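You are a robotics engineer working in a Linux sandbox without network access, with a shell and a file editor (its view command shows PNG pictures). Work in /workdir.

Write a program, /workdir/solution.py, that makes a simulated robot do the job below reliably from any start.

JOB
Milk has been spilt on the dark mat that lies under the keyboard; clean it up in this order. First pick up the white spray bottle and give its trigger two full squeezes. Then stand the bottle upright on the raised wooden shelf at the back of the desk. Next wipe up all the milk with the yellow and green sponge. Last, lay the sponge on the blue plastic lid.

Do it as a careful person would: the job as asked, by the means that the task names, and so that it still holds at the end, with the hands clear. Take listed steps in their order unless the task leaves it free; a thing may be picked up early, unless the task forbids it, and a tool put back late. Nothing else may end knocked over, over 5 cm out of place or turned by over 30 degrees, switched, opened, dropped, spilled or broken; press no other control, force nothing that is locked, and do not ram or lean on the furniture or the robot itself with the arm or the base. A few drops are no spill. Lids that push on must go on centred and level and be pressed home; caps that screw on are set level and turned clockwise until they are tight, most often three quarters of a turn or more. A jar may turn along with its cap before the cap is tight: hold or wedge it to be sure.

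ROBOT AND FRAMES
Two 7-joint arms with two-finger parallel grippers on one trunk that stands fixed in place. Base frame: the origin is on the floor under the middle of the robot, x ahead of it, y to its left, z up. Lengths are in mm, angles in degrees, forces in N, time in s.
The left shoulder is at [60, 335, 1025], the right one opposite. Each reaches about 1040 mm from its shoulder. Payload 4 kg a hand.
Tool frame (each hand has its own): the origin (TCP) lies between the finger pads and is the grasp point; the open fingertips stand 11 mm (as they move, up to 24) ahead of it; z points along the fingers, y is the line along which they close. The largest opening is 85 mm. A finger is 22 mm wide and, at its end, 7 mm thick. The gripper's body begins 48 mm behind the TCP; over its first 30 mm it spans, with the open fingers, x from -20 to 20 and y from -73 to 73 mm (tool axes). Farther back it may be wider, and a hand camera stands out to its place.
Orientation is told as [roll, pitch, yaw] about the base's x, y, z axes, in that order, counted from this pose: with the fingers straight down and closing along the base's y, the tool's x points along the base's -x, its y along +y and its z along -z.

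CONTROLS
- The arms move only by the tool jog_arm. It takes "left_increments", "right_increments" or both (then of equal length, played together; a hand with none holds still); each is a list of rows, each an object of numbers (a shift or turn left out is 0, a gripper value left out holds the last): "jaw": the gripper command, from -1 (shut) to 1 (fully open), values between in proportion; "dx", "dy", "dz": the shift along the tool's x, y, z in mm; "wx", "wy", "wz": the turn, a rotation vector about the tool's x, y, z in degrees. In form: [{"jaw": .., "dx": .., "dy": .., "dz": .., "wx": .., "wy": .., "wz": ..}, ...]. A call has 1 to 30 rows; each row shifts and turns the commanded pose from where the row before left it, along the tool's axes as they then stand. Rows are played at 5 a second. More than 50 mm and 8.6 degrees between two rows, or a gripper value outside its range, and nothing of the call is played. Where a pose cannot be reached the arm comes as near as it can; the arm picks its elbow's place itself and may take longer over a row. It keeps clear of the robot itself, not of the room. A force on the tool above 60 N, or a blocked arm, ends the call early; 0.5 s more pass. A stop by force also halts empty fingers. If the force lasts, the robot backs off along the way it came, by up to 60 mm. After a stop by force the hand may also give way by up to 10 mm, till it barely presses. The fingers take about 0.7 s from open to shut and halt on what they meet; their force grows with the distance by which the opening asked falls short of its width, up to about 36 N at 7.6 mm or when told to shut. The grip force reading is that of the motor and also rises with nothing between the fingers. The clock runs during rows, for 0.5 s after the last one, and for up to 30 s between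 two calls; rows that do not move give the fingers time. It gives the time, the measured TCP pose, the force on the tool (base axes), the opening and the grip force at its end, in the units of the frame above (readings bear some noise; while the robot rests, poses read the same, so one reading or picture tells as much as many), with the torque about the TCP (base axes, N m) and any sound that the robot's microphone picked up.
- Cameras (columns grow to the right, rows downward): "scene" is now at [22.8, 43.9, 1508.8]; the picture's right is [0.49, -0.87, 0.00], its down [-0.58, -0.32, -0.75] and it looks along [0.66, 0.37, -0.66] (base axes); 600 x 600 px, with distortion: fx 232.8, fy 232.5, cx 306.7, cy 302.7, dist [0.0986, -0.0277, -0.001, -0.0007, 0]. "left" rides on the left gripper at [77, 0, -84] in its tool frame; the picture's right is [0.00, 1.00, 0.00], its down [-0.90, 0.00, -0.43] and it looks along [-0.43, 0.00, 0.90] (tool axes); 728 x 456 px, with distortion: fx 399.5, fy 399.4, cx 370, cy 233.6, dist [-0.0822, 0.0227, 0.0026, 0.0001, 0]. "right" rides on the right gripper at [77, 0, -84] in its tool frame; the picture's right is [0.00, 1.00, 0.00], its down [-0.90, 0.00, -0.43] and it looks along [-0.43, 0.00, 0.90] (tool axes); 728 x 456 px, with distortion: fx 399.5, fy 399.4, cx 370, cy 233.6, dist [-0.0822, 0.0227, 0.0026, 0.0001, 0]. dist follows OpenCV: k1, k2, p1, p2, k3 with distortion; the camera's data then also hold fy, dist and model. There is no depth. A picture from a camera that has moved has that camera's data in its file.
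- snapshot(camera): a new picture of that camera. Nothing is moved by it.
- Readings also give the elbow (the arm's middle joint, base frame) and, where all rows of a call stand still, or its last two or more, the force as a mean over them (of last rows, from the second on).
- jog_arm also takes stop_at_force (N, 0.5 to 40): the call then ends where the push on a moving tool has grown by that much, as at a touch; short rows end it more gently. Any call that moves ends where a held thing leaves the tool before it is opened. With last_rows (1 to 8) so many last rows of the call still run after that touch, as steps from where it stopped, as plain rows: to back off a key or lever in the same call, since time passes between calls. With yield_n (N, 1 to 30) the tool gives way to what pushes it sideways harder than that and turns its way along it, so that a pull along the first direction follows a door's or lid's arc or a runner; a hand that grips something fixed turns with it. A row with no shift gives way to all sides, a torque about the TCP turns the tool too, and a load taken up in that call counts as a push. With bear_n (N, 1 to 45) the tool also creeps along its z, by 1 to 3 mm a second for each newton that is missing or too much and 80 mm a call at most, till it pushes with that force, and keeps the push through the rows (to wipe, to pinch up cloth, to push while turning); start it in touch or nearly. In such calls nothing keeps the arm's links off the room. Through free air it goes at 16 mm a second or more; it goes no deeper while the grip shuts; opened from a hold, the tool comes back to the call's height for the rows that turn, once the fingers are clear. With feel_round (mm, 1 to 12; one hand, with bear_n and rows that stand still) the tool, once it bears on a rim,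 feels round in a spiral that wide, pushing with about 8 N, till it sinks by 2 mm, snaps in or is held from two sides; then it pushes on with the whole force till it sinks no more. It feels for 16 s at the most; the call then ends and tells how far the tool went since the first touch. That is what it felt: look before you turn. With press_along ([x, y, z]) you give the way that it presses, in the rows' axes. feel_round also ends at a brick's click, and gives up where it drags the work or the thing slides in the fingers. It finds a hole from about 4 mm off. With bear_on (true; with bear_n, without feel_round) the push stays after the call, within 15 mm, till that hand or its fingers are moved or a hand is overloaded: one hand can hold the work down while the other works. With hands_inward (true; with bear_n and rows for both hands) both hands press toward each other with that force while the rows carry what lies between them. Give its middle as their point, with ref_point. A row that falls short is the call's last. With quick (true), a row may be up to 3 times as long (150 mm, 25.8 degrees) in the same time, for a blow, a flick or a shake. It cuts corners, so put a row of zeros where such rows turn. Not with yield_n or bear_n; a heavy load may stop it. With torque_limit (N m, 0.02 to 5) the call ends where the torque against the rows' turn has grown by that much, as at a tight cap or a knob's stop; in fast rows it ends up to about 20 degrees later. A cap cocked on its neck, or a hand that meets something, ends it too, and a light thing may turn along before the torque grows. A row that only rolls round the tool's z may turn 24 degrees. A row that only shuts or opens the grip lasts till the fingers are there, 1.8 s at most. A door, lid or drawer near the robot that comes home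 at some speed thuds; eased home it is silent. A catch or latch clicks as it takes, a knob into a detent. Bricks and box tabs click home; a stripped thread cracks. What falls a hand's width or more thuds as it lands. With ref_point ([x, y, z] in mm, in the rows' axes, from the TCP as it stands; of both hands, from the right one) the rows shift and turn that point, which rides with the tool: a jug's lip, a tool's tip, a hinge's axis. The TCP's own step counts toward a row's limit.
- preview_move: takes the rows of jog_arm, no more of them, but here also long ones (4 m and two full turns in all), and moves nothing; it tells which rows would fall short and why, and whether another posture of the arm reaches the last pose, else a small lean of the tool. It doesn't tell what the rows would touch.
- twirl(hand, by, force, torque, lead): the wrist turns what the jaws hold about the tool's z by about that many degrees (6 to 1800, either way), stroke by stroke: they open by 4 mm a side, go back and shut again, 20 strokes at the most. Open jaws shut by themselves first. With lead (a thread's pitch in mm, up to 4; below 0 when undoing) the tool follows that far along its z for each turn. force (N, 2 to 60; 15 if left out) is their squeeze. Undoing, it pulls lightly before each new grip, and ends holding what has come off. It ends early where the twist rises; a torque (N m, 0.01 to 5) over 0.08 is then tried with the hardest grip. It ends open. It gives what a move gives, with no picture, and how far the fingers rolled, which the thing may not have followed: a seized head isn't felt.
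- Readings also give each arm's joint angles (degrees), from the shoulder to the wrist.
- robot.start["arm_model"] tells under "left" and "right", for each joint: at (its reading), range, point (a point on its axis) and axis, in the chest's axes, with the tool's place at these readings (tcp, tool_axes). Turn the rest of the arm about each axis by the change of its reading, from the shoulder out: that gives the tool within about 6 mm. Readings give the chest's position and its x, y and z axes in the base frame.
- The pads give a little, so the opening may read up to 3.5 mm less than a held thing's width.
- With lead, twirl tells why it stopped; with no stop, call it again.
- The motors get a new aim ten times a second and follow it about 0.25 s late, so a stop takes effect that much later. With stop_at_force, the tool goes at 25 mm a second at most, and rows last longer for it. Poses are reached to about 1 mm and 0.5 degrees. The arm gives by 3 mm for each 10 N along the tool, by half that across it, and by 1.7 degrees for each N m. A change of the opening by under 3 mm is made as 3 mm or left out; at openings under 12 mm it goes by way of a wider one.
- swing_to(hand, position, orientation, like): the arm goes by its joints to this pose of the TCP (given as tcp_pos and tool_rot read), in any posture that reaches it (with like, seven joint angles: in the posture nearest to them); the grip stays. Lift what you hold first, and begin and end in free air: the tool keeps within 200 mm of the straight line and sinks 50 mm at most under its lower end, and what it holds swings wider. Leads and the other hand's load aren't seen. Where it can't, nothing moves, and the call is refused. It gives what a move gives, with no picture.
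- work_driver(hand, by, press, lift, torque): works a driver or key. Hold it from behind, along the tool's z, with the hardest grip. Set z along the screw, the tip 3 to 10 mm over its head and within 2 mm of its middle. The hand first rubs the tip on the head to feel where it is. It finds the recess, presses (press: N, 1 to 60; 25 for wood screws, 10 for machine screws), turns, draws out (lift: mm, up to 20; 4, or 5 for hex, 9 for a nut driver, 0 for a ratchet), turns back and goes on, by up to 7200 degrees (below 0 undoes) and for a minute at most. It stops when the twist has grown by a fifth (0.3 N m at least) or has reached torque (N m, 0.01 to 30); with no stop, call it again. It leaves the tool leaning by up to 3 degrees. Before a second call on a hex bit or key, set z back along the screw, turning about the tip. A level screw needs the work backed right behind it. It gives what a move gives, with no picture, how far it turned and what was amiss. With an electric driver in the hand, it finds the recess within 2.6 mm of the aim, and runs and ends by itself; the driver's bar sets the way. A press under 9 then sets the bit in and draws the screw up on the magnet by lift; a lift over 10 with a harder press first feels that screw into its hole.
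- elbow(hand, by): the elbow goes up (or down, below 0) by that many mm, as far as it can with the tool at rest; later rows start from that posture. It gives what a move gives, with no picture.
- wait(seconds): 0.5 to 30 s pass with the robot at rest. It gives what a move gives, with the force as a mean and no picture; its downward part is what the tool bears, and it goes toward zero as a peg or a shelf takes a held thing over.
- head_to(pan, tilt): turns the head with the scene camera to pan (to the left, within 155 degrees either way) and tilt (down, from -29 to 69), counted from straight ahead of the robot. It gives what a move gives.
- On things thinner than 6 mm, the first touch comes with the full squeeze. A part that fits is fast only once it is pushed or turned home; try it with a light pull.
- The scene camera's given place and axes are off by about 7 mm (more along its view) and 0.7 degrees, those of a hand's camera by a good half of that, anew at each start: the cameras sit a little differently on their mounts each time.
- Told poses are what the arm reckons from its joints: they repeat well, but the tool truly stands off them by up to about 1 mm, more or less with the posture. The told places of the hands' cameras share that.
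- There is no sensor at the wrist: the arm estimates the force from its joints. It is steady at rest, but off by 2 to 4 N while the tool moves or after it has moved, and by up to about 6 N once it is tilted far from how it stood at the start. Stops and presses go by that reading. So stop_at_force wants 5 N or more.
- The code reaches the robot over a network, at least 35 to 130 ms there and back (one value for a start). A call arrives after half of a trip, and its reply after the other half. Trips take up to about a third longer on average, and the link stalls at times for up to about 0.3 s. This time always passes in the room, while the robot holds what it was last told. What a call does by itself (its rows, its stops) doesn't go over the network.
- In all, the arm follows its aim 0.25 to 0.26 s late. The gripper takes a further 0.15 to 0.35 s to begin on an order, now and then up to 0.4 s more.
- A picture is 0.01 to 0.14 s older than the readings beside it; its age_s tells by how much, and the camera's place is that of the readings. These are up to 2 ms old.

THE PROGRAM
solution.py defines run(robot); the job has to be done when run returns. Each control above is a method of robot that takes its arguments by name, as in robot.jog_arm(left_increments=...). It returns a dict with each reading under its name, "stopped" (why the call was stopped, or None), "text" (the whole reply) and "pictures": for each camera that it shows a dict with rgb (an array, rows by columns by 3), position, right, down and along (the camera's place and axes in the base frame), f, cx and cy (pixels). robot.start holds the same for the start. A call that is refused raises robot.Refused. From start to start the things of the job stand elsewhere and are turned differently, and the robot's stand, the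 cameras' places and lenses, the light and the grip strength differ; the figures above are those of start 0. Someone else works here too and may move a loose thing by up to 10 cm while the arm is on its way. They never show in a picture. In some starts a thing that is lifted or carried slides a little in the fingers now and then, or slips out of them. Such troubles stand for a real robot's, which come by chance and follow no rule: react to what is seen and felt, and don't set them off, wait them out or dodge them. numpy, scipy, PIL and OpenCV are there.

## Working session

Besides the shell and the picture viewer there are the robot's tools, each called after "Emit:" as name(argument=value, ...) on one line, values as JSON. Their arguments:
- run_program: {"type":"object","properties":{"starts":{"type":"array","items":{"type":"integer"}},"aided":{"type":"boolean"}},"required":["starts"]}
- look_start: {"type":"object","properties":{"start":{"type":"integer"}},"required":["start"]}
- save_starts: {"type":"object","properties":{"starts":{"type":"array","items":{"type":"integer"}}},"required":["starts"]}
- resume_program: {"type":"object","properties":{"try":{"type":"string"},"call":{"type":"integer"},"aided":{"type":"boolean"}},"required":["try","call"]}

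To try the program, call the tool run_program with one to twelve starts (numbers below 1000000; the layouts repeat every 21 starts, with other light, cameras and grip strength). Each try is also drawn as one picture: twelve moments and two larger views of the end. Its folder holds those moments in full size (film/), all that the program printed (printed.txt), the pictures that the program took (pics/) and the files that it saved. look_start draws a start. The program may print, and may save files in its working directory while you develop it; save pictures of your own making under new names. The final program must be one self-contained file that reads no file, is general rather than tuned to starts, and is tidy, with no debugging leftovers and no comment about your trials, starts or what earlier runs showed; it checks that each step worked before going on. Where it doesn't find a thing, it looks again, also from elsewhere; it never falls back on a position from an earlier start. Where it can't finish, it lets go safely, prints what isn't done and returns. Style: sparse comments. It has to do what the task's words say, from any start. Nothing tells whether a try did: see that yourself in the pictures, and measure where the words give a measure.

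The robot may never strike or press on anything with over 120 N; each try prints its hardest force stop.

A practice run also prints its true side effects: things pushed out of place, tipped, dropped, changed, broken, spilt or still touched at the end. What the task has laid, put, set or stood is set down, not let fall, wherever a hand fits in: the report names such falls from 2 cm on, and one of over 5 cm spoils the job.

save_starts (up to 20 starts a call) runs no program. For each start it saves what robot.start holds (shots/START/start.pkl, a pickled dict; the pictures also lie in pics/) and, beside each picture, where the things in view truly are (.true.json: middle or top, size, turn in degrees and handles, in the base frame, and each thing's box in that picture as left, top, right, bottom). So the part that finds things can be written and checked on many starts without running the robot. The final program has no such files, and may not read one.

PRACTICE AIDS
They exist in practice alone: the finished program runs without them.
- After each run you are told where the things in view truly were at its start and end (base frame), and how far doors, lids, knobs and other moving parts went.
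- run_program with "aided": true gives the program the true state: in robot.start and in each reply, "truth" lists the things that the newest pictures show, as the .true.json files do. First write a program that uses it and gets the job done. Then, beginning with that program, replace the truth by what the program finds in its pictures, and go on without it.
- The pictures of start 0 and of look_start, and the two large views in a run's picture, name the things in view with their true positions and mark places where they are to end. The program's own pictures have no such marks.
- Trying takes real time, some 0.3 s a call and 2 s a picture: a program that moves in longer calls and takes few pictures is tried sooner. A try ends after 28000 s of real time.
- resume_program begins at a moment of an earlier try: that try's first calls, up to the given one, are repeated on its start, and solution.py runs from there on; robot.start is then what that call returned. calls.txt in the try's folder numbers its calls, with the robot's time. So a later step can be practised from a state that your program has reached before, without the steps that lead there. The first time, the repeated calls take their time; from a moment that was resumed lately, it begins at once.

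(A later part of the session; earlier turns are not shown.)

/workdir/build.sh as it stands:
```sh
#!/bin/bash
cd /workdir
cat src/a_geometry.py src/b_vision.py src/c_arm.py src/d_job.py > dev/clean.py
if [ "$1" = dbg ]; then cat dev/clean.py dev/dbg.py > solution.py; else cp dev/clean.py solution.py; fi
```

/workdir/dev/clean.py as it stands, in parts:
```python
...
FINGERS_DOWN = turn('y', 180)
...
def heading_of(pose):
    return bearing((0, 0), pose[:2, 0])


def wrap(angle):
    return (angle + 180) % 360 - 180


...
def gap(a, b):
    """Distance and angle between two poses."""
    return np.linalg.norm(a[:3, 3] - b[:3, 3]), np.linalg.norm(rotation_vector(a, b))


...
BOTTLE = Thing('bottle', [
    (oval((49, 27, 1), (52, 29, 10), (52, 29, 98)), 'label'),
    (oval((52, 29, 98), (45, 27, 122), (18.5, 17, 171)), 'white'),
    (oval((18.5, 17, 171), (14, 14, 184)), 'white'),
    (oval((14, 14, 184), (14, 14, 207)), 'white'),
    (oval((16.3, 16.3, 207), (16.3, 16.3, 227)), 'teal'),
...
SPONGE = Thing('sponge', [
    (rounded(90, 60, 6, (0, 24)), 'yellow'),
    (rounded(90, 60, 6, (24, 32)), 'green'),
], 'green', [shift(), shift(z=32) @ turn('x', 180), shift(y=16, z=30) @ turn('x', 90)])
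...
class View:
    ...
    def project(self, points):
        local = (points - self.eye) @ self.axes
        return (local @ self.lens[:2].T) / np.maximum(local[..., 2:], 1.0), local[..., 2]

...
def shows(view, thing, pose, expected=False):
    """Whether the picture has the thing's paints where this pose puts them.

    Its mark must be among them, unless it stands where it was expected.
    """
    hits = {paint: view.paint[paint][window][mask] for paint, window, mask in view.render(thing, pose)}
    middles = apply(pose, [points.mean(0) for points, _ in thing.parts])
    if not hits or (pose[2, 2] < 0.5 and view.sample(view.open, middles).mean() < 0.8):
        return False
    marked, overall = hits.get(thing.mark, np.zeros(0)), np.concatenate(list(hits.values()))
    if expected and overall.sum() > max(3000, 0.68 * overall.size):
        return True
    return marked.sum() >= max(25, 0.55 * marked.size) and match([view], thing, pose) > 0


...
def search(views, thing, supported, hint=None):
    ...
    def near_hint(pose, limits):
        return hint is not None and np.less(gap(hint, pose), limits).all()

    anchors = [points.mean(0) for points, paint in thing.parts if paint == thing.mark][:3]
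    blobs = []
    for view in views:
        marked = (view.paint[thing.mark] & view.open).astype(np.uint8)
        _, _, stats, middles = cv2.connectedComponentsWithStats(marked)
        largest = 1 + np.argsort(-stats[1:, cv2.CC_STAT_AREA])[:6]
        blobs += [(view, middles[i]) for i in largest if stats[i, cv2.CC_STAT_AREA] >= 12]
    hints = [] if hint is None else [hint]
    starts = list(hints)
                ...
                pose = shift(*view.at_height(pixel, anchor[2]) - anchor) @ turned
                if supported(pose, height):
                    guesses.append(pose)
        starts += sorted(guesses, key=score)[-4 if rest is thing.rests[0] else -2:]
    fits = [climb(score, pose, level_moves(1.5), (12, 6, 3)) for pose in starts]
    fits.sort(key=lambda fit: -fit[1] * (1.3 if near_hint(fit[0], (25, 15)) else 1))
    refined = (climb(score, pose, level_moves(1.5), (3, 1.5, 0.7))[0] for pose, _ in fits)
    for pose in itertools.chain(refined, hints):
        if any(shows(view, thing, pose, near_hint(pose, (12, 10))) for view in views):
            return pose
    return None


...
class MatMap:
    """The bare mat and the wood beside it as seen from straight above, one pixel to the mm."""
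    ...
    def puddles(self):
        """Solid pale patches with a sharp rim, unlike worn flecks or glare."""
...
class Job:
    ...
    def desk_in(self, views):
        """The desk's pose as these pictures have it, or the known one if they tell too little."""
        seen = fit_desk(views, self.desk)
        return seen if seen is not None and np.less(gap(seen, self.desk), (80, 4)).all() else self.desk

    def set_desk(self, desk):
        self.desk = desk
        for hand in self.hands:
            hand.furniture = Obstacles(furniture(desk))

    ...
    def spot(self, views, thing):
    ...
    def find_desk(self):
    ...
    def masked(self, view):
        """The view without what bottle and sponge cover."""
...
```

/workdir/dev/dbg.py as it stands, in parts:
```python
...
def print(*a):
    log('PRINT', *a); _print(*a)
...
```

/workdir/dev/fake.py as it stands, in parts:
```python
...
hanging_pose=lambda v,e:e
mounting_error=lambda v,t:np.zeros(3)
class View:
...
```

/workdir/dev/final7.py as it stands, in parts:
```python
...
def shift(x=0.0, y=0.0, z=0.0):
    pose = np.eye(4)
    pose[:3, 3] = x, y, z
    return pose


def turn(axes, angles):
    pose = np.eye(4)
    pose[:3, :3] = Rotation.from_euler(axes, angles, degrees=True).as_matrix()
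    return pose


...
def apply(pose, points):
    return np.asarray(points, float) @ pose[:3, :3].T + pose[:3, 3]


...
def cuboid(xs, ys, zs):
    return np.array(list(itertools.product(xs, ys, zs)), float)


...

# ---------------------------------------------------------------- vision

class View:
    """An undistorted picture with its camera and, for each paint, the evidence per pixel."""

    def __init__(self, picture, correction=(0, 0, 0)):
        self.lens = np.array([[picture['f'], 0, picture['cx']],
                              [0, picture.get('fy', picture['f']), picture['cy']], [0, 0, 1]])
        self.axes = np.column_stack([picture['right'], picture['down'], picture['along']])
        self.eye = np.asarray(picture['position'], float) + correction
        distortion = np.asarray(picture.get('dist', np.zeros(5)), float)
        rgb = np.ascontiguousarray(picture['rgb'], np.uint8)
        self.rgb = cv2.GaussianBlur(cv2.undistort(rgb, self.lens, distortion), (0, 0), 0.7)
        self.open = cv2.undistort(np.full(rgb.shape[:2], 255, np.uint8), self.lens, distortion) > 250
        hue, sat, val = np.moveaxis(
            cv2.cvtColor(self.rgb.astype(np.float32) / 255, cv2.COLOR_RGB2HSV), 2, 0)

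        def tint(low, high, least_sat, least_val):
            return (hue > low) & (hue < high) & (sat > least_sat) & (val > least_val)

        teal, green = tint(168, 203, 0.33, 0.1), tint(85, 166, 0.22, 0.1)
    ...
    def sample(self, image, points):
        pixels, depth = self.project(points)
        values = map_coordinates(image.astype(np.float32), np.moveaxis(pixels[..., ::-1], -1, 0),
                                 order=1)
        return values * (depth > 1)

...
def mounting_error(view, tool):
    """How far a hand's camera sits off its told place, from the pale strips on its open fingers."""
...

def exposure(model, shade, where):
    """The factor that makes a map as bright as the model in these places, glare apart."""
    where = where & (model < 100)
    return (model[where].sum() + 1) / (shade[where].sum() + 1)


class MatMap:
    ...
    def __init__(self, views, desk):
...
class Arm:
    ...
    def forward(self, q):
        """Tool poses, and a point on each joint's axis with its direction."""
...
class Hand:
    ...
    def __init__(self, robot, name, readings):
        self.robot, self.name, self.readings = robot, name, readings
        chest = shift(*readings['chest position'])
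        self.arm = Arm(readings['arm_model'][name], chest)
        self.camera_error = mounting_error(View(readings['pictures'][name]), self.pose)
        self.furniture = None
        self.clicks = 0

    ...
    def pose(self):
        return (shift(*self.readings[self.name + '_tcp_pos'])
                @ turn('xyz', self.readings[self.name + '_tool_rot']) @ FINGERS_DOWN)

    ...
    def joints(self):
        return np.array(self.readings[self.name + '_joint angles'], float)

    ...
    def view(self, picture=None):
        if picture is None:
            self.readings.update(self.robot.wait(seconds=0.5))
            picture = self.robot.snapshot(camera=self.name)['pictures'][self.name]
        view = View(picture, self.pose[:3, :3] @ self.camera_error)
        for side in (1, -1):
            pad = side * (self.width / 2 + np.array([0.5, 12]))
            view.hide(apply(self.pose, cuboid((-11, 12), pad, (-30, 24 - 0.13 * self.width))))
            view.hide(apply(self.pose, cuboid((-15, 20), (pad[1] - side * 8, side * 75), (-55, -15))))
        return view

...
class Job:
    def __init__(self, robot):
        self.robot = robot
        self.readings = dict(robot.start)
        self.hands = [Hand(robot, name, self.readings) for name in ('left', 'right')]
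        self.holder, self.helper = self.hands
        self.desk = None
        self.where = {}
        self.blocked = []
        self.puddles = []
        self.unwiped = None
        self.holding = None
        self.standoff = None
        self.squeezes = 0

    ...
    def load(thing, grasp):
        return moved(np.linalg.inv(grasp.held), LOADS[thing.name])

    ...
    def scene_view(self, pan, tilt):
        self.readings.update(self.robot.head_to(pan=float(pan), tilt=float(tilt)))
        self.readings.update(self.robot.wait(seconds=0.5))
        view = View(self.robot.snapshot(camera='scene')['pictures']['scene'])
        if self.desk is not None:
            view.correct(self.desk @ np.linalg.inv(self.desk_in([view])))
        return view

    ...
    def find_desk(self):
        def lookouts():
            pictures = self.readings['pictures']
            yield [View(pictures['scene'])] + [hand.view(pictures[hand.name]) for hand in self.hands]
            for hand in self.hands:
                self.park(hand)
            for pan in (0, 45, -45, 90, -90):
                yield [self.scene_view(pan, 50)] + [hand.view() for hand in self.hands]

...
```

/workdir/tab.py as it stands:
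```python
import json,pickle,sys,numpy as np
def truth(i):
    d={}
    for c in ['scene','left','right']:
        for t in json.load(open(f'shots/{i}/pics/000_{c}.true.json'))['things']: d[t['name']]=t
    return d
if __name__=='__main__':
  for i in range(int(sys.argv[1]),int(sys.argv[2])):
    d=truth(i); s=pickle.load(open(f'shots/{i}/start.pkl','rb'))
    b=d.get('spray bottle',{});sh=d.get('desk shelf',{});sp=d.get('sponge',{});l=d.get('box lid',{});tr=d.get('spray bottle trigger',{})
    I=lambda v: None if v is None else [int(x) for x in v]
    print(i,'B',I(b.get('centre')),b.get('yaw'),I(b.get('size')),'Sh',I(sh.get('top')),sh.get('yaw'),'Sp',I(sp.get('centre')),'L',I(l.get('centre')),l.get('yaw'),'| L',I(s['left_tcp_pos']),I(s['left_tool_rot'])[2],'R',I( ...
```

```bash
cd /workdir; cat > dev/cast.py <<'EOF'
import sys,pickle,json,os,glob
os.environ['OMP_NUM_THREADS']='1'
os.chdir('/workdir'); sys.path.insert(0,'.')
exec(open('dev/final7.py').read())
from tab import truth
cv2.setNumThreads(1)
def col(v,pts,ok=None):
    pts=np.array(pts,float); m=v.sample(v.open,pts)>.99
    if m.sum()<10: return np.full(3,np.nan)
    c=np.stack([v.sample(v.rgb[...,k],pts) for k in range(3)],-1)[m]
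    if ok is not None:
        c=c[ok(c)]
        if len(c)<10: return np.full(3,np.nan)
    return np.median(c,0)
def one(i):
    class R: start=pickle.load(open(f'shots/{i}/start.pkl','rb'))
    j=Job(R()); T=truth(i)['box lid']; D=shift(*T['centre'][:2])@turn('z',T['yaw']); out={}
    wood=apply(D,cuboid(np.arange(-235,200,15.),np.arange(-400,-160,15.),[705])); lid=apply(D,cuboid(np.arange(-170,170,15.),np.arange(-120,40,15.),[722]))
    isw=lambda c:(c[:,0]>c[:,2]*1.15)&(c[:,0]>70)&(c[:,0]>c[:,1]); isb=lambda c:c[:,2]>c[:,0]*1.4
    for h in j.hands:
        p=R.start['pictures'][h.name]; raw=View(p,h.pose[:3,:3]@h.camera_error); v=h.view(p)
        strip=apply(h.pose,cuboid([10],[-48.3,-47,47,48.3],np.linspace(-21,7,15)))
        pad=apply(h.pose,cuboid([-6,-2,2,6],[-42.6,42.6],np.linspace(-20,5,10)))
        body=apply(h.pose,cuboid([13],[-62,-58,58,62],np.linspace(-42,-32,6)))
        out[h.name]=dict(strip=col(raw,strip),pad=col(raw,pad),body=col(raw,body),wood=col(v,wood,isw),lid=col(v,lid,isb),mean=v.rgb[v.open].mean(0))
    v=View(R.start['pictures']['scene'])
    arms=np.vstack([np.linspace(a,b,25) for h in j.hands for J in [h.arm.forward(h.joints[None])[1][0]] for a,b in((J[1],J[3]),(J[3],J[5]))])
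    out['scene']=dict(arm=col(v,arms),wood=col(v,wood,isw),lid=col(v,lid,isb),mean=v.rgb[v.open].mean(0),med=np.median(v.rgb[v.open],0))
    return i,out
if __name__=='__main__':
    import multiprocessing as mp
    L=sorted(int(x) for x in os.listdir('shots'))
    with mp.Pool(2) as p: A=dict(p.map(one,L))
    pickle.dump(A,open('dev/cast.pkl','wb'))
    ch=lambda c:np.log(np.array(c)[:,[0,2]]/np.array(c)[:,1:2])
    np.set_printoptions(precision=3,suppress=True,linewidth=200)
    for cams,refs in((('left','right'),('strip','pad','body','mean')),(('scene',),('arm','mean','med'))):
        rows=[(i,c,A[i][c]) for i in L for c in cams]; W=ch([r[2]['wood'] for r in rows])
        print(cams,'wood med',np.nanmedian(W,0),'sd',np.nanstd(W,0),'min',np.nanmin(W,0),'max',np.nanmax(W,0),'n',np.isfinite(W[:,0]).sum())
        for k in refs:
            X=ch([r[2][k] for r in rows]); E=W-X
            print('  ',k,'level',np.nanmedian([r[2][k] for r in rows],0),np.nanmin([r[2][k][1] for r in rows]),'med',np.nanmedian(X,0),'sd',np.nanstd(X,0),'min',np.nanmin(X,0),'max',np.nanmax(X,0),'| wood resid sd',np.nanstd(E,0),'range',np.nanmax(E,0)-np.nanmin(E,0))
        X=ch([r[2][refs[0]] for r in rows]); d=X-np.nanmedian(X,0); o=np.argsort(-np.abs(d[:,1]-d[:,0]))[:8]; print([(rows[k][:2],d[k].round(2).tolist()) for k in o])
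EOF
time python3 dev/cast.py
```

```text
('left', 'right') wood med [ 0.325 -0.438] sd [0.034 0.031] min [ 0.144 -0.568] max [ 0.47  -0.328] n 196
   strip level [103.299 106.627 114.49 ] 47.52392 med [-0.027  0.075] sd [0.033 0.026] min [-0.226 -0.035] max [0.156 0.175] | wood resid sd [0.017 0.018] range [0.101 0.11 ]
   pad level [34.102 32.856 34.742] 20.227821 med [0.042 0.049] sd [0.051 0.037] min [-0.222 -0.123] max [0.298 0.198] | wood resid sd [0.031 0.03 ] range [0.194 0.235]
   body level [62.094 65.123 63.415] 30.513614654541016 med [0.004 0.023] sd [0.204 0.201] min [-1.045 -0.444] max [0.387 0.333] | wood resid sd [0.215 0.212] range [1.447 0.791]
   mean level [127.391 119.651 119.495] 79.0460638317263 med [ 0.063 -0.005] sd [0.037 0.03 ] min [-0.138 -0.12 ] max [0.241 0.086] | wood resid sd [0.018 0.023] range [0.12  0.151]
[((8022, 'right'), [-0.20000000298023224, 0.10000000149011612]), ((8010, 'left'), [0.18000000715255737, -0.10999999940395355]), ((6013, 'left'), [-0.07999999821186066, 0.05999999865889549]), ((29, 'left'), [0.09000000357627869, -0.03999999910593033]), ((36, 'right'), [-0.09000000357627869, 0.03999999910593033]), ((30, 'left'), [-0.019999999552965164, 0.09000000357627869]), ((6030, 'left'), [-0.07000000029802322, 0.03999999910593033]), ((27, 'left'), [0.05000000074505806, -0.05999999865889549])]
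('scene',) wood med [ 0.33  -0.427] sd [0.036 0.033] min [ 0.129 -0.512] max [ 0.417 -0.345] n 105
   arm level [171.536 175.07  184.931] 142.18314 med [-0.019  0.051] sd [0.031 0.025] min [-0.2   -0.024] max [0.047 0.136] | wood resid sd [0.017 0.019] range [0.091 0.098]
   mean level [120.93  119.492 123.407] 92.23176289344256 med [0.01  0.027] sd [0.032 0.025] min [-0.171 -0.062] max [0.078 0.116] | wood resid sd [0.019 0.02 ] range [0.103 0.111]
   med level [131. 126. 127.] 92.0 med [0.052 0.008] sd [0.039 0.032] min [-0.127 -0.103] max [0.128 0.093] | wood resid sd [0.032 0.027] range [0.143 0.153]
[((25, 'scene'), [-0.18000000715255737, 0.09000000357627869]), ((16, 'scene'), [-0.10000000149011612, 0.05999999865889549]), ((39, 'scene'), [0.05999999865889549, -0.05999999865889549]), ((7016, 'scene'), [0.07000000029802322, -0.03999999910593033]), ((6024, 'scene'), [0.05999999865889549, -0.05000000074505806]), ((37, 'scene'), [-0.05000000074505806, 0.05000000074505806]), ((35, 'scene'), [0.05999999865889549, -0.03999999910593033]), ((6022, 'scene'), [0.05000000074505806, -0.05000000074505806])]
real	0m26.588s
user	0m44.129s
sys	0m4.740s
```

```bash
cd /workdir; md5sum solution.py dev/final7.py; grep -n "View(" src/*.py; python3 - <<'EOF'
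from dev.ed import *
sub(B,'''    def __init__(self, picture, correction=(0, 0, 0)):
''','''    def __init__(self, picture, gains=1.0, correction=(0, 0, 0)):
''')
sub(B,'''        rgb = np.ascontiguousarray(picture['rgb'], np.uint8)
''','''        rgb = np.clip(np.round(np.asarray(picture['rgb']) * gains), 0, 255).astype(np.uint8)
''')
sub(B,'''def exposure(model, shade, where):
''','''def white_balance(view, points):
    """The gains that undo a camera's colour cast, from points on the robot's own grey parts."""
    points = points[view.sample(view.open, points) > 0.99]
    if len(points) < 10:
        return np.ones(3)
    grey = 1 + np.median([view.sample(view.rgb[..., k], points) for k in range(3)], axis=1)
    return np.clip(DAYLIGHT * grey[1] / grey, 0.7, 1.4)


def exposure(model, shade, where):
''')
sub(B,'''# ---------------------------------------------------------------- vision

''','''# ---------------------------------------------------------------- vision

# Red, green and blue of a grey surface under the light that the paints are given for.
DAYLIGHT = np.array([0.977, 1, 1.065])


''')
sub(C,'''        self.camera_error = mounting_error(View(readings['pictures'][name]), self.pose)
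''','''        view = View(readings['pictures'][name])
        self.camera_error = mounting_error(view, self.pose)
        strips = cuboid([10], (-48.3, -47, 47, 48.3), range(-21, 8, 2))
        self.gains = white_balance(view, apply(self.pose, strips - self.camera_error))
''')
sub(C,'''View(picture, self.pose[:3, :3] @ self.camera_error)''','''View(picture, self.gains, self.pose[:3, :3] @ self.camera_error)''')
sub(D,'''        self.holder, self.helper = self.hands
        self.desk = None
''','''        self.holder, self.helper = self.hands
        limbs = np.vstack([np.linspace(joints[i], joints[i + 2], 25) for hand in self.hands
                           for joints in hand.arm.forward(hand.joints[None])[1] for i in (1, 3)])
        self.scene_gains = white_balance(View(self.readings['pictures']['scene']), limbs)
        self.desk = None
''')
sub(D,'''        view = View(self.robot.snapshot(camera='scene')['pictures']['scene'])
''','''        view = View(self.robot.snapshot(camera='scene')['pictures']['scene'], self.scene_gains)
''')
sub(D,'''            yield [View(pictures['scene'])] + [hand.view(pictures[hand.name]) for hand in self.hands]
''','''            yield ([View(pictures['scene'], self.scene_gains)]
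                   + [hand.view(pictures[hand.name]) for hand in self.hands])
''')
EOF
cat src/a_geometry.py src/b_vision.py src/c_arm.py src/d_job.py > dev/clean.py; diff dev/final7.py dev/clean.py; awk 'length>110' dev/clean.py
grep -q white_balance dev/fake.py || sed -i 's/^mounting_error=lambda v,t:np.zeros(3)/&\nwhite_balance=lambda v,p:np.ones(3)/' dev/fake.py
```

```text
3372e92bb7751b3ed4d30c3416b489cc  solution.py
3372e92bb7751b3ed4d30c3416b489cc  dev/final7.py
src/c_arm.py:217:        self.camera_error = mounting_error(View(readings['pictures'][name]), self.pose)
src/c_arm.py:242:        view = View(picture, self.pose[:3, :3] @ self.camera_error)
src/d_job.py:215:        view = View(self.robot.snapshot(camera='scene')['pictures']['scene'])
src/d_job.py:258:            yield [View(pictures['scene'])] + [hand.view(pictures[hand.name]) for hand in self.hands]
164a165,168
> # Red, green and blue of a grey surface under the light that the paints are given for.
> DAYLIGHT = np.array([0.977, 1, 1.065])
> 
> 
168c172
<     def __init__(self, picture, correction=(0, 0, 0)):
---
>     def __init__(self, picture, gains=1.0, correction=(0, 0, 0)):
174c178
<         rgb = np.ascontiguousarray(picture['rgb'], np.uint8)
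---
>         rgb = np.clip(np.round(np.asarray(picture['rgb']) * gains), 0, 255).astype(np.uint8)
387a392,400
> def white_balance(view, points):
>     """The gains that undo a camera's colour cast, from points on the robot's own grey parts."""
>     points = points[view.sample(view.open, points) > 0.99]
>     if len(points) < 10:
>         return np.ones(3)
>     grey = 1 + np.median([view.sample(view.rgb[..., k], points) for k in range(3)], axis=1)
>     return np.clip(DAYLIGHT * grey[1] / grey, 0.7, 1.4)
> 
> 
666c679,682
<         self.camera_error = mounting_error(View(readings['pictures'][name]), self.pose)
---
>         view = View(readings['pictures'][name])
>         self.camera_error = mounting_error(view, self.pose)
>         strips = cuboid([10], (-48.3, -47, 47, 48.3), range(-21, 8, 2))
>         self.gains = white_balance(view, apply(self.pose, strips - self.camera_error))
691c707
<         view = View(picture, self.pose[:3, :3] @ self.camera_error)
---
>         view = View(picture, self.gains, self.pose[:3, :3] @ self.camera_error)
827a844,846
>         limbs = np.vstack([np.linspace(joints[i], joints[i + 2], 25) for hand in self.hands
>                            for joints in hand.arm.forward(hand.joints[None])[1] for i in (1, 3)])
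>         self.scene_gains = white_balance(View(self.readings['pictures']['scene']), limbs)
983c1002
<         view = View(self.robot.snapshot(camera='scene')['pictures']['scene'])
---
>         view = View(self.robot.snapshot(camera='scene')['pictures']['scene'], self.scene_gains)
1026c1045,1046
<             yield [View(pictures['scene'])] + [hand.view(pictures[hand.name]) for hand in self.hands]
---
>             yield ([View(pictures['scene'], self.scene_gains)]
>                    + [hand.view(pictures[hand.name]) for hand in self.hands])
```

```bash
cd /workdir; cat > dev/castev.py <<'EOF'
import sys,pickle,json,os,glob
os.environ['OMP_NUM_THREADS']='1'
os.chdir('/workdir'); sys.path.insert(0,'.')
exec(open(sys.argv[1]).read())
from PIL import Image
from tab import truth
cv2.setNumThreads(1)
CASTS={'none':(0,0),'blue':(-.2,.11),'red':(.19,-.12)}
def tint(p,c):
    p=dict(p); p['rgb']=np.clip(p['rgb']*np.exp([c[0],0,c[1]]),0,255).astype(np.uint8); return p
def load(p):
    d=json.load(open(p[:-4]+'.json')); d['rgb']=np.array(Image.open(p).convert('RGB')); return d
def cam(p):
    T=shift(*p['position']); T[:3,:3]=np.column_stack([p['right'],p['down'],p['along']]); return T
def later(j,start,p,c):
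    name=p[:-4].split('_')[-1]; h=[x for x in j.hands if x.name==name][0]; pic=tint(load(p),c)
    T0=shift(*start[name+'_tcp_pos'])@turn('xyz',start[name+'_tool_rot'])@FINGERS_DOWN
    T=cam(pic)@np.linalg.inv(cam(start['pictures'][name]))@T0
    j.readings[name+'_tcp_pos']=T[:3,3]; j.readings[name+'_tool_rot']=Rotation.from_matrix((T@FINGERS_DOWN)[:3,:3]).as_euler('xyz',degrees=True)
    return h.view(pic)
def one(a):
    i,k=a; c=CASTS[k]; S=pickle.load(open(f'shots/{i}/start.pkl','rb')); S['pictures']={n:tint(p,c) for n,p in S['pictures'].items()}
    class R: start=S
    j=Job(R()); T=truth(i); L=T['box lid']; D=shift(*L['centre'][:2])@turn('z',L['yaw'])
    try: views=j.find_desk()
    except Exception as e: return [i,999,999,999,999,0,0]
    for t in (BOTTLE,SPONGE): j.spot(views,t)
    r=sorted(glob.glob(f'runs/*_start{i}'))[0]; ps=[x for x in sorted(glob.glob(r+'/pics/*.png')) if '/000_' not in x and 'scene' not in x]
    o=later(j,S,ps[0],c); j.set_desk(j.desk_in([*views[1:],o]))
    ok=[j.spot([o],t) for t in (BOTTLE,SPONGE)]
    e=lambda n,t:np.linalg.norm(j.where[n][:2,3]-T[t]['centre'][:2]) if n in j.where else 999
    yaw=abs(wrap(heading_of(j.where['bottle'])-T['spray bottle']['yaw'])) if 'bottle' in j.where else 999
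    return [i,gap(j.desk,D)[0],e('bottle','spray bottle'),yaw,e('sponge','sponge'),all(ok),len(MatMap([j.masked(o)],j.desk).puddles())]
if __name__=='__main__':
    import multiprocessing as mp
    L=sorted(int(x) for x in os.listdir('shots') if int(x)>1000)
    for k in CASTS:
        with mp.Pool(2) as p: A=np.array(p.map(one,[(i,k) for i in L]),float)
        bad=(A[:,1]>12)|(A[:,2]>15)|(A[:,3]>20)|(A[:,4]>12)|(A[:,5]==0)
        print(k,len(A),'median',np.median(A[:,1:5],0).round(1),'max',A[:,1:5].max(0).round(),'puddles!=1',(A[:,6]!=1).sum(),'bad',bad.sum(),A[bad][:5].round().astype(int).tolist(),flush=True)
EOF
time timeout 570 python3 dev/castev.py dev/clean.py
```

```text
none 65 median [2.7 5.5 0.9 3.2] max [  9. 999. 999.  43.] puddles!=1 4 bad 7 [[6027, 7, 17, 3, 13, 1, 1], [6030, 7, 18, 1, 9, 1, 1], [7005, 3, 7, 2, 43, 1, 1], [7013, 5, 242, 167, 8, 1, 1], [7018, 4, 7, 2, 6, 0, 1]]
blue 65 median [2.9 5.5 1.  3.2] max [  9. 999. 999.  43.] puddles!=1 4 bad 7 [[6027, 6, 17, 3, 14, 1, 1], [6030, 1, 16, 3, 8, 1, 1], [7005, 3, 7, 2, 43, 1, 1], [7013, 6, 242, 167, 6, 1, 1], [7018, 3, 7, 2, 4, 0, 1]]
red 65 median [2.9 5.4 1.  3.2] max [ 12. 242. 167.  43.] puddles!=1 4 bad 7 [[6027, 7, 17, 1, 14, 1, 1], [6030, 2, 16, 3, 9, 1, 1], [7005, 0, 6, 0, 43, 1, 1], [7013, 4, 242, 167, 6, 1, 1], [7018, 3, 7, 2, 6, 0, 1]]
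real	3m26.073s
user	5m59.156s
sys	0m10.427s
```

```bash
cd /workdir; time timeout 570 python3 dev/castev.py dev/final7.py
```

```text
none 65 median [3.1 5.2 0.9 3.2] max [  8. 243. 170.  43.] puddles!=1 4 bad 6 [[6027, 7, 17, 0, 14, 1, 1], [6030, 2, 15, 4, 8, 1, 1], [7005, 1, 7, 2, 43, 1, 1], [7013, 6, 243, 170, 7, 1, 1], [7018, 3, 7, 1, 6, 0, 1]]
blue 65 median [999. 999. 999. 999.] max [999. 999. 999. 999.] puddles!=1 49 bad 54 [[6012, 999, 999, 999, 999, 0, 0], [6013, 999, 999, 999, 999, 0, 0], [6014, 999, 999, 999, 999, 0, 0], [6015, 999, 999, 999, 999, 0, 0], [6016, 999, 999, 999, 999, 0, 0]]
red 65 median [5.2 5.7 2.  4.3] max [999. 999. 999. 999.] puddles!=1 6 bad 15 [[6021, 6, 5, 3, 6, 0, 0], [6027, 9, 17, 2, 14, 1, 1], [6030, 3, 18, 3, 10, 1, 1], [7005, 10, 7, 2, 7, 0, 1], [7009, 999, 999, 999, 999, 0, 0]]
real	2m56.279s
user	5m10.465s
sys	0m10.689s
```

```bash
cd /workdir; cat > dev/castov.py <<'EOF'
import sys
IDS=[int(x) for x in sys.argv[2:]]
exec(open('/workdir/dev/castev.py').read().split("def one(a):")[0])
np.set_printoptions(precision=0,suppress=True)
def draw(v,j):
    im=v.rgb.copy()
    for t in (BOTTLE,SPONGE):
        if t.name in j.where:
            for pts,_ in t.parts:
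                px,d=v.project(apply(j.where[t.name],pts))
                if d.min()>1: cv2.polylines(im,[cv2.convexHull(px.astype(np.int32))],True,(255,0,0),1)
    return im
ims=[]
for i in IDS or sorted(int(x) for x in os.listdir('shots') if int(x)>1000):
    S=pickle.load(open(f'shots/{i}/start.pkl','rb'))
    class R: start=S
    j=Job(R()); T=truth(i); views=j.find_desk()
    e=lambda n,t:round(np.linalg.norm(j.where[n][:2,3]-T[t]['centre'][:2])) if n in j.where else 999
    for t in (BOTTLE,SPONGE): j.spot(views,t)
    first=e('bottle','spray bottle'),e('sponge','sponge')
    r=sorted(glob.glob(f'runs/*_start{i}'))[0]; ps=[x for x in sorted(glob.glob(r+'/pics/*.png')) if '/000_' not in x and 'scene' not in x]
    o=later(j,S,ps[0],(0,0)); j.set_desk(j.desk_in([*views[1:],o]))
    ok=[j.spot([o],t) for t in (BOTTLE,SPONGE)]
    second=e('bottle','spray bottle'),e('sponge','sponge')
    if IDS or max(*first,*second)>25 or not all(ok):
        print(i,i%21,'first',first,'second',second,ok,ps[0][-14:],flush=True); ims.append(Image.fromarray(draw(o,j)))
ims=ims[:9]
W=Image.new('RGB',(510*3,320*((len(ims)+2)//3)))
for k,m in enumerate(ims): W.paste(m.resize((510,320),Image.LANCZOS),(k%3*510,k//3*320))
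W.save('pics/m.png')
EOF
time python3 dev/castov.py dev/clean.py
```

```text
6012 6 first (999, 4) second (6, 2) [True, True] /008_right.png
6016 10 first (999, 3) second (2, 2) [True, True] s/008_left.png
6026 20 first (999, 999) second (2, 3) [True, True] /008_right.png
6028 1 first (999, 4) second (7, 3) [True, True] s/006_left.png
7003 10 first (999, 1) second (5, 3) [True, True] s/008_left.png
7005 12 first (3, 2) second (7, 43) [True, True] s/007_left.png
7013 20 first (999, 12) second (242, 8) [True, True] /009_right.png
7018 4 first (4, 6) second (7, 6) [True, False] s/010_left.png
7019 5 first (999, 5) second (999, 3) [False, True] /005_right.png
7020 6 first (999, 999) second (5, 3) [True, True] /006_right.png
7024 10 first (999, 5) second (2, 2) [True, True] s/007_left.png
7034 20 first (8, 999) second (7, 4) [True, True] /005_right.png
8000 20 first (999, 2) second (5, 2) [True, True] /008_right.png
8011 10 first (999, 1) second (2, 7) [True, True] s/006_left.png
real	2m9.150s
user	2m5.693s
sys	0m2.988s
```

View /workdir/pics/m.png

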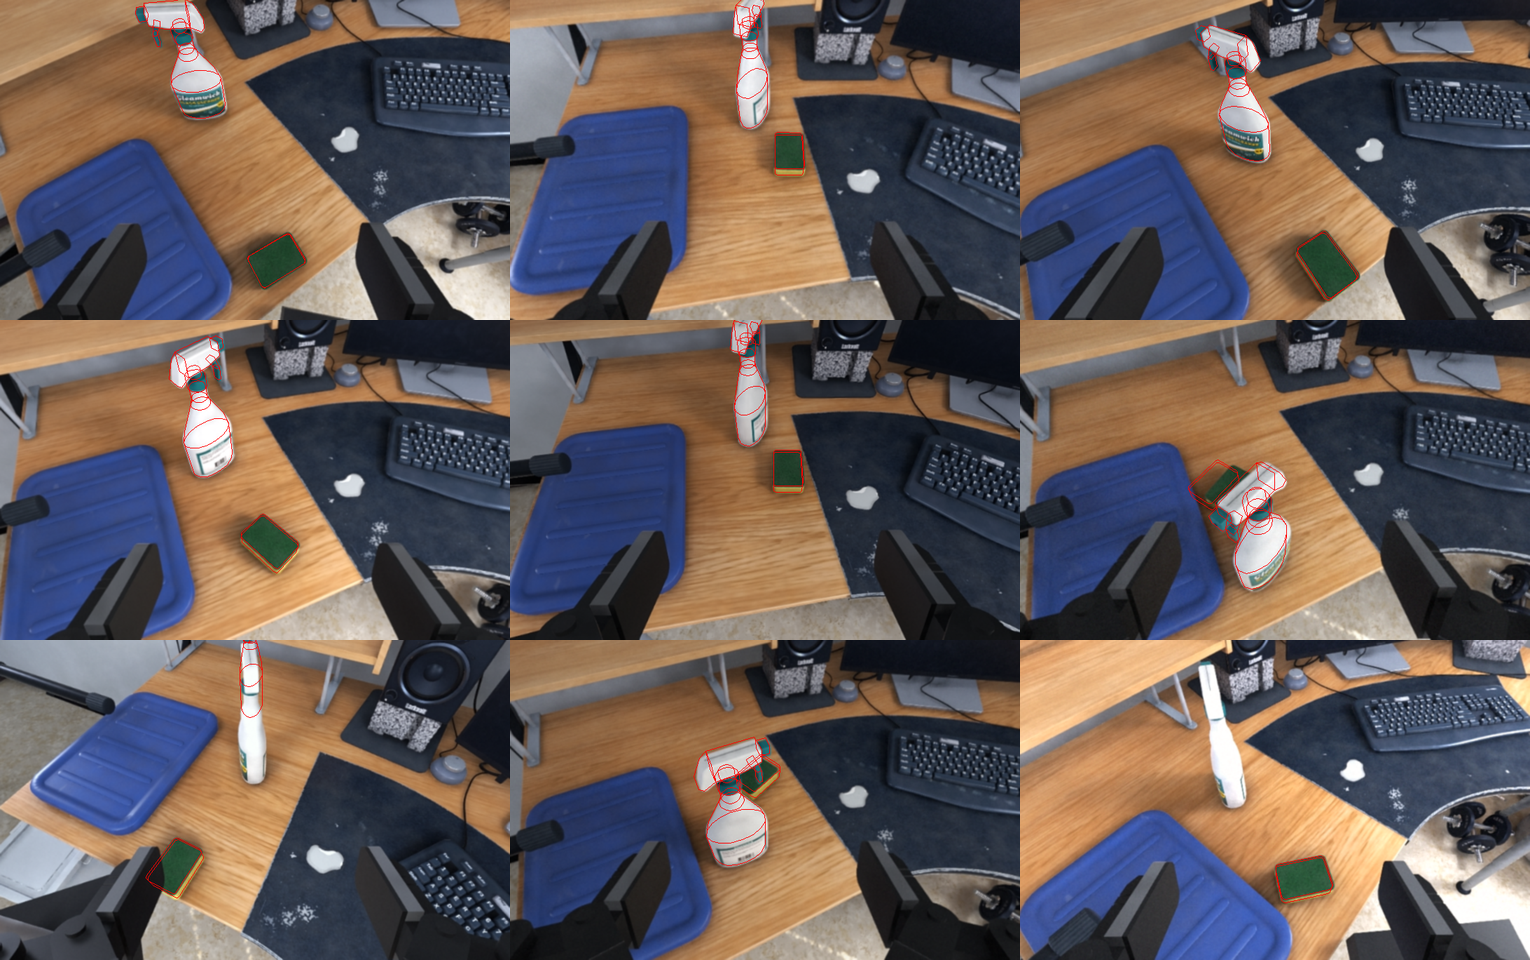

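```bash
cd /workdir; python3 - <<'EOF'
from dev.ed import *
sub(B,'''    middles = apply(pose, [points.mean(0) for points, _ in thing.parts])
    if not hits or (pose[2, 2] < 0.5 and view.sample(view.open, middles).mean() < 0.8):
        return False
''','''    if not hits:
        return False
''')
sub(B,'''        return hint is not None and np.less(gap(hint, pose), limits).all()

''','''        return hint is not None and np.less(gap(hint, pose), limits).all()

    def confirmed(view, pose):
        """The less likely a pose is, the more of the thing must lie within the picture."""
        expected = near_hint(pose, (12, 10))
        least = 0.8 if pose[2, 2] < 0.5 else 0 if expected else 0.6
        middles = apply(pose, [points.mean(0) for points, _ in thing.parts])
        return view.sample(view.open, middles).mean() >= least and shows(view, thing, pose, expected)

''')
sub(B,'''        if any(shows(view, thing, pose, near_hint(pose, (12, 10))) for view in views):
''','''        if any(confirmed(view, pose) for view in views):
''')
EOF
cat src/a_geometry.py src/b_vision.py src/c_arm.py src/d_job.py > dev/clean.py; grep -n "def confirmed" dev/clean.py; awk 'length>110' dev/clean.py; time python3 dev/castov.py dev/clean.py
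```

```text
304:    def confirmed(view, pose):
6012 6 first (999, 4) second (6, 2) [True, True] /008_right.png
6013 7 first (999, 3) second (6, 7) [True, True] s/006_left.png
6016 10 first (999, 3) second (2, 2) [True, True] s/008_left.png
6017 11 first (999, 2) second (7, 6) [True, True] s/006_left.png
6026 20 first (999, 999) second (2, 3) [True, True] /008_right.png
6027 0 first (999, 7) second (17, 13) [True, True] s/010_left.png
6028 1 first (999, 4) second (7, 3) [True, True] s/006_left.png
6030 3 first (999, 4) second (16, 9) [True, True] s/008_left.png
6033 6 first (999, 999) second (6, 4) [True, True] /006_right.png
7003 10 first (999, 1) second (5, 3) [True, True] s/008_left.png
7005 12 first (3, 2) second (7, 43) [True, True] s/007_left.png
7009 16 first (999, 3) second (6, 4) [True, True] s/006_left.png
7010 17 first (999, 1) second (7, 2) [True, True] s/007_left.png
7013 20 first (999, 999) second (999, 8) [False, True] /009_right.png
7014 0 first (999, 5) second (9, 2) [True, True] s/007_left.png
7018 4 first (4, 6) second (7, 6) [True, False] s/010_left.png
7019 5 first (999, 5) second (999, 3) [False, True] /005_right.png
7020 6 first (999, 999) second (5, 3) [True, True] /006_right.png
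7024 10 first (999, 5) second (2, 2) [True, True] s/007_left.png
7034 20 first (999, 999) second (6, 4) [True, True] /005_right.png
7035 0 first (999, 1) second (13, 5) [True, True] s/007_left.png
8000 20 first (999, 2) second (5, 2) [True, True] /008_right.png
8011 10 first (999, 1) second (2, 7) [True, True] s/006_left.png
real	2m18.171s
user	2m14.082s
sys	0m3.488s
```

```bash
cd /workdir; python3 dev/stress.py "[(i,0,k) for k in ('none','slide1','drop2') for i in range(21)]" > dev/stress.out; wc -l < dev/stress.out; grep "TROUBLE\|SHORT\|HIT" dev/stress.out | cut -c1-300; python3 -m pyflakes dev/clean.py 2>&1 | head
```

```text
63
python3.13: No module named pyflakes
```

```bash
cd /workdir; ./build.sh; cp solution.py dev/final8.py; md5sum solution.py; python3 -c "import ast;ast.parse(open('solution.py').read())"
```

```text
98ede5f6181bd396a7f9f8dc3e90f7cf  solution.py
```

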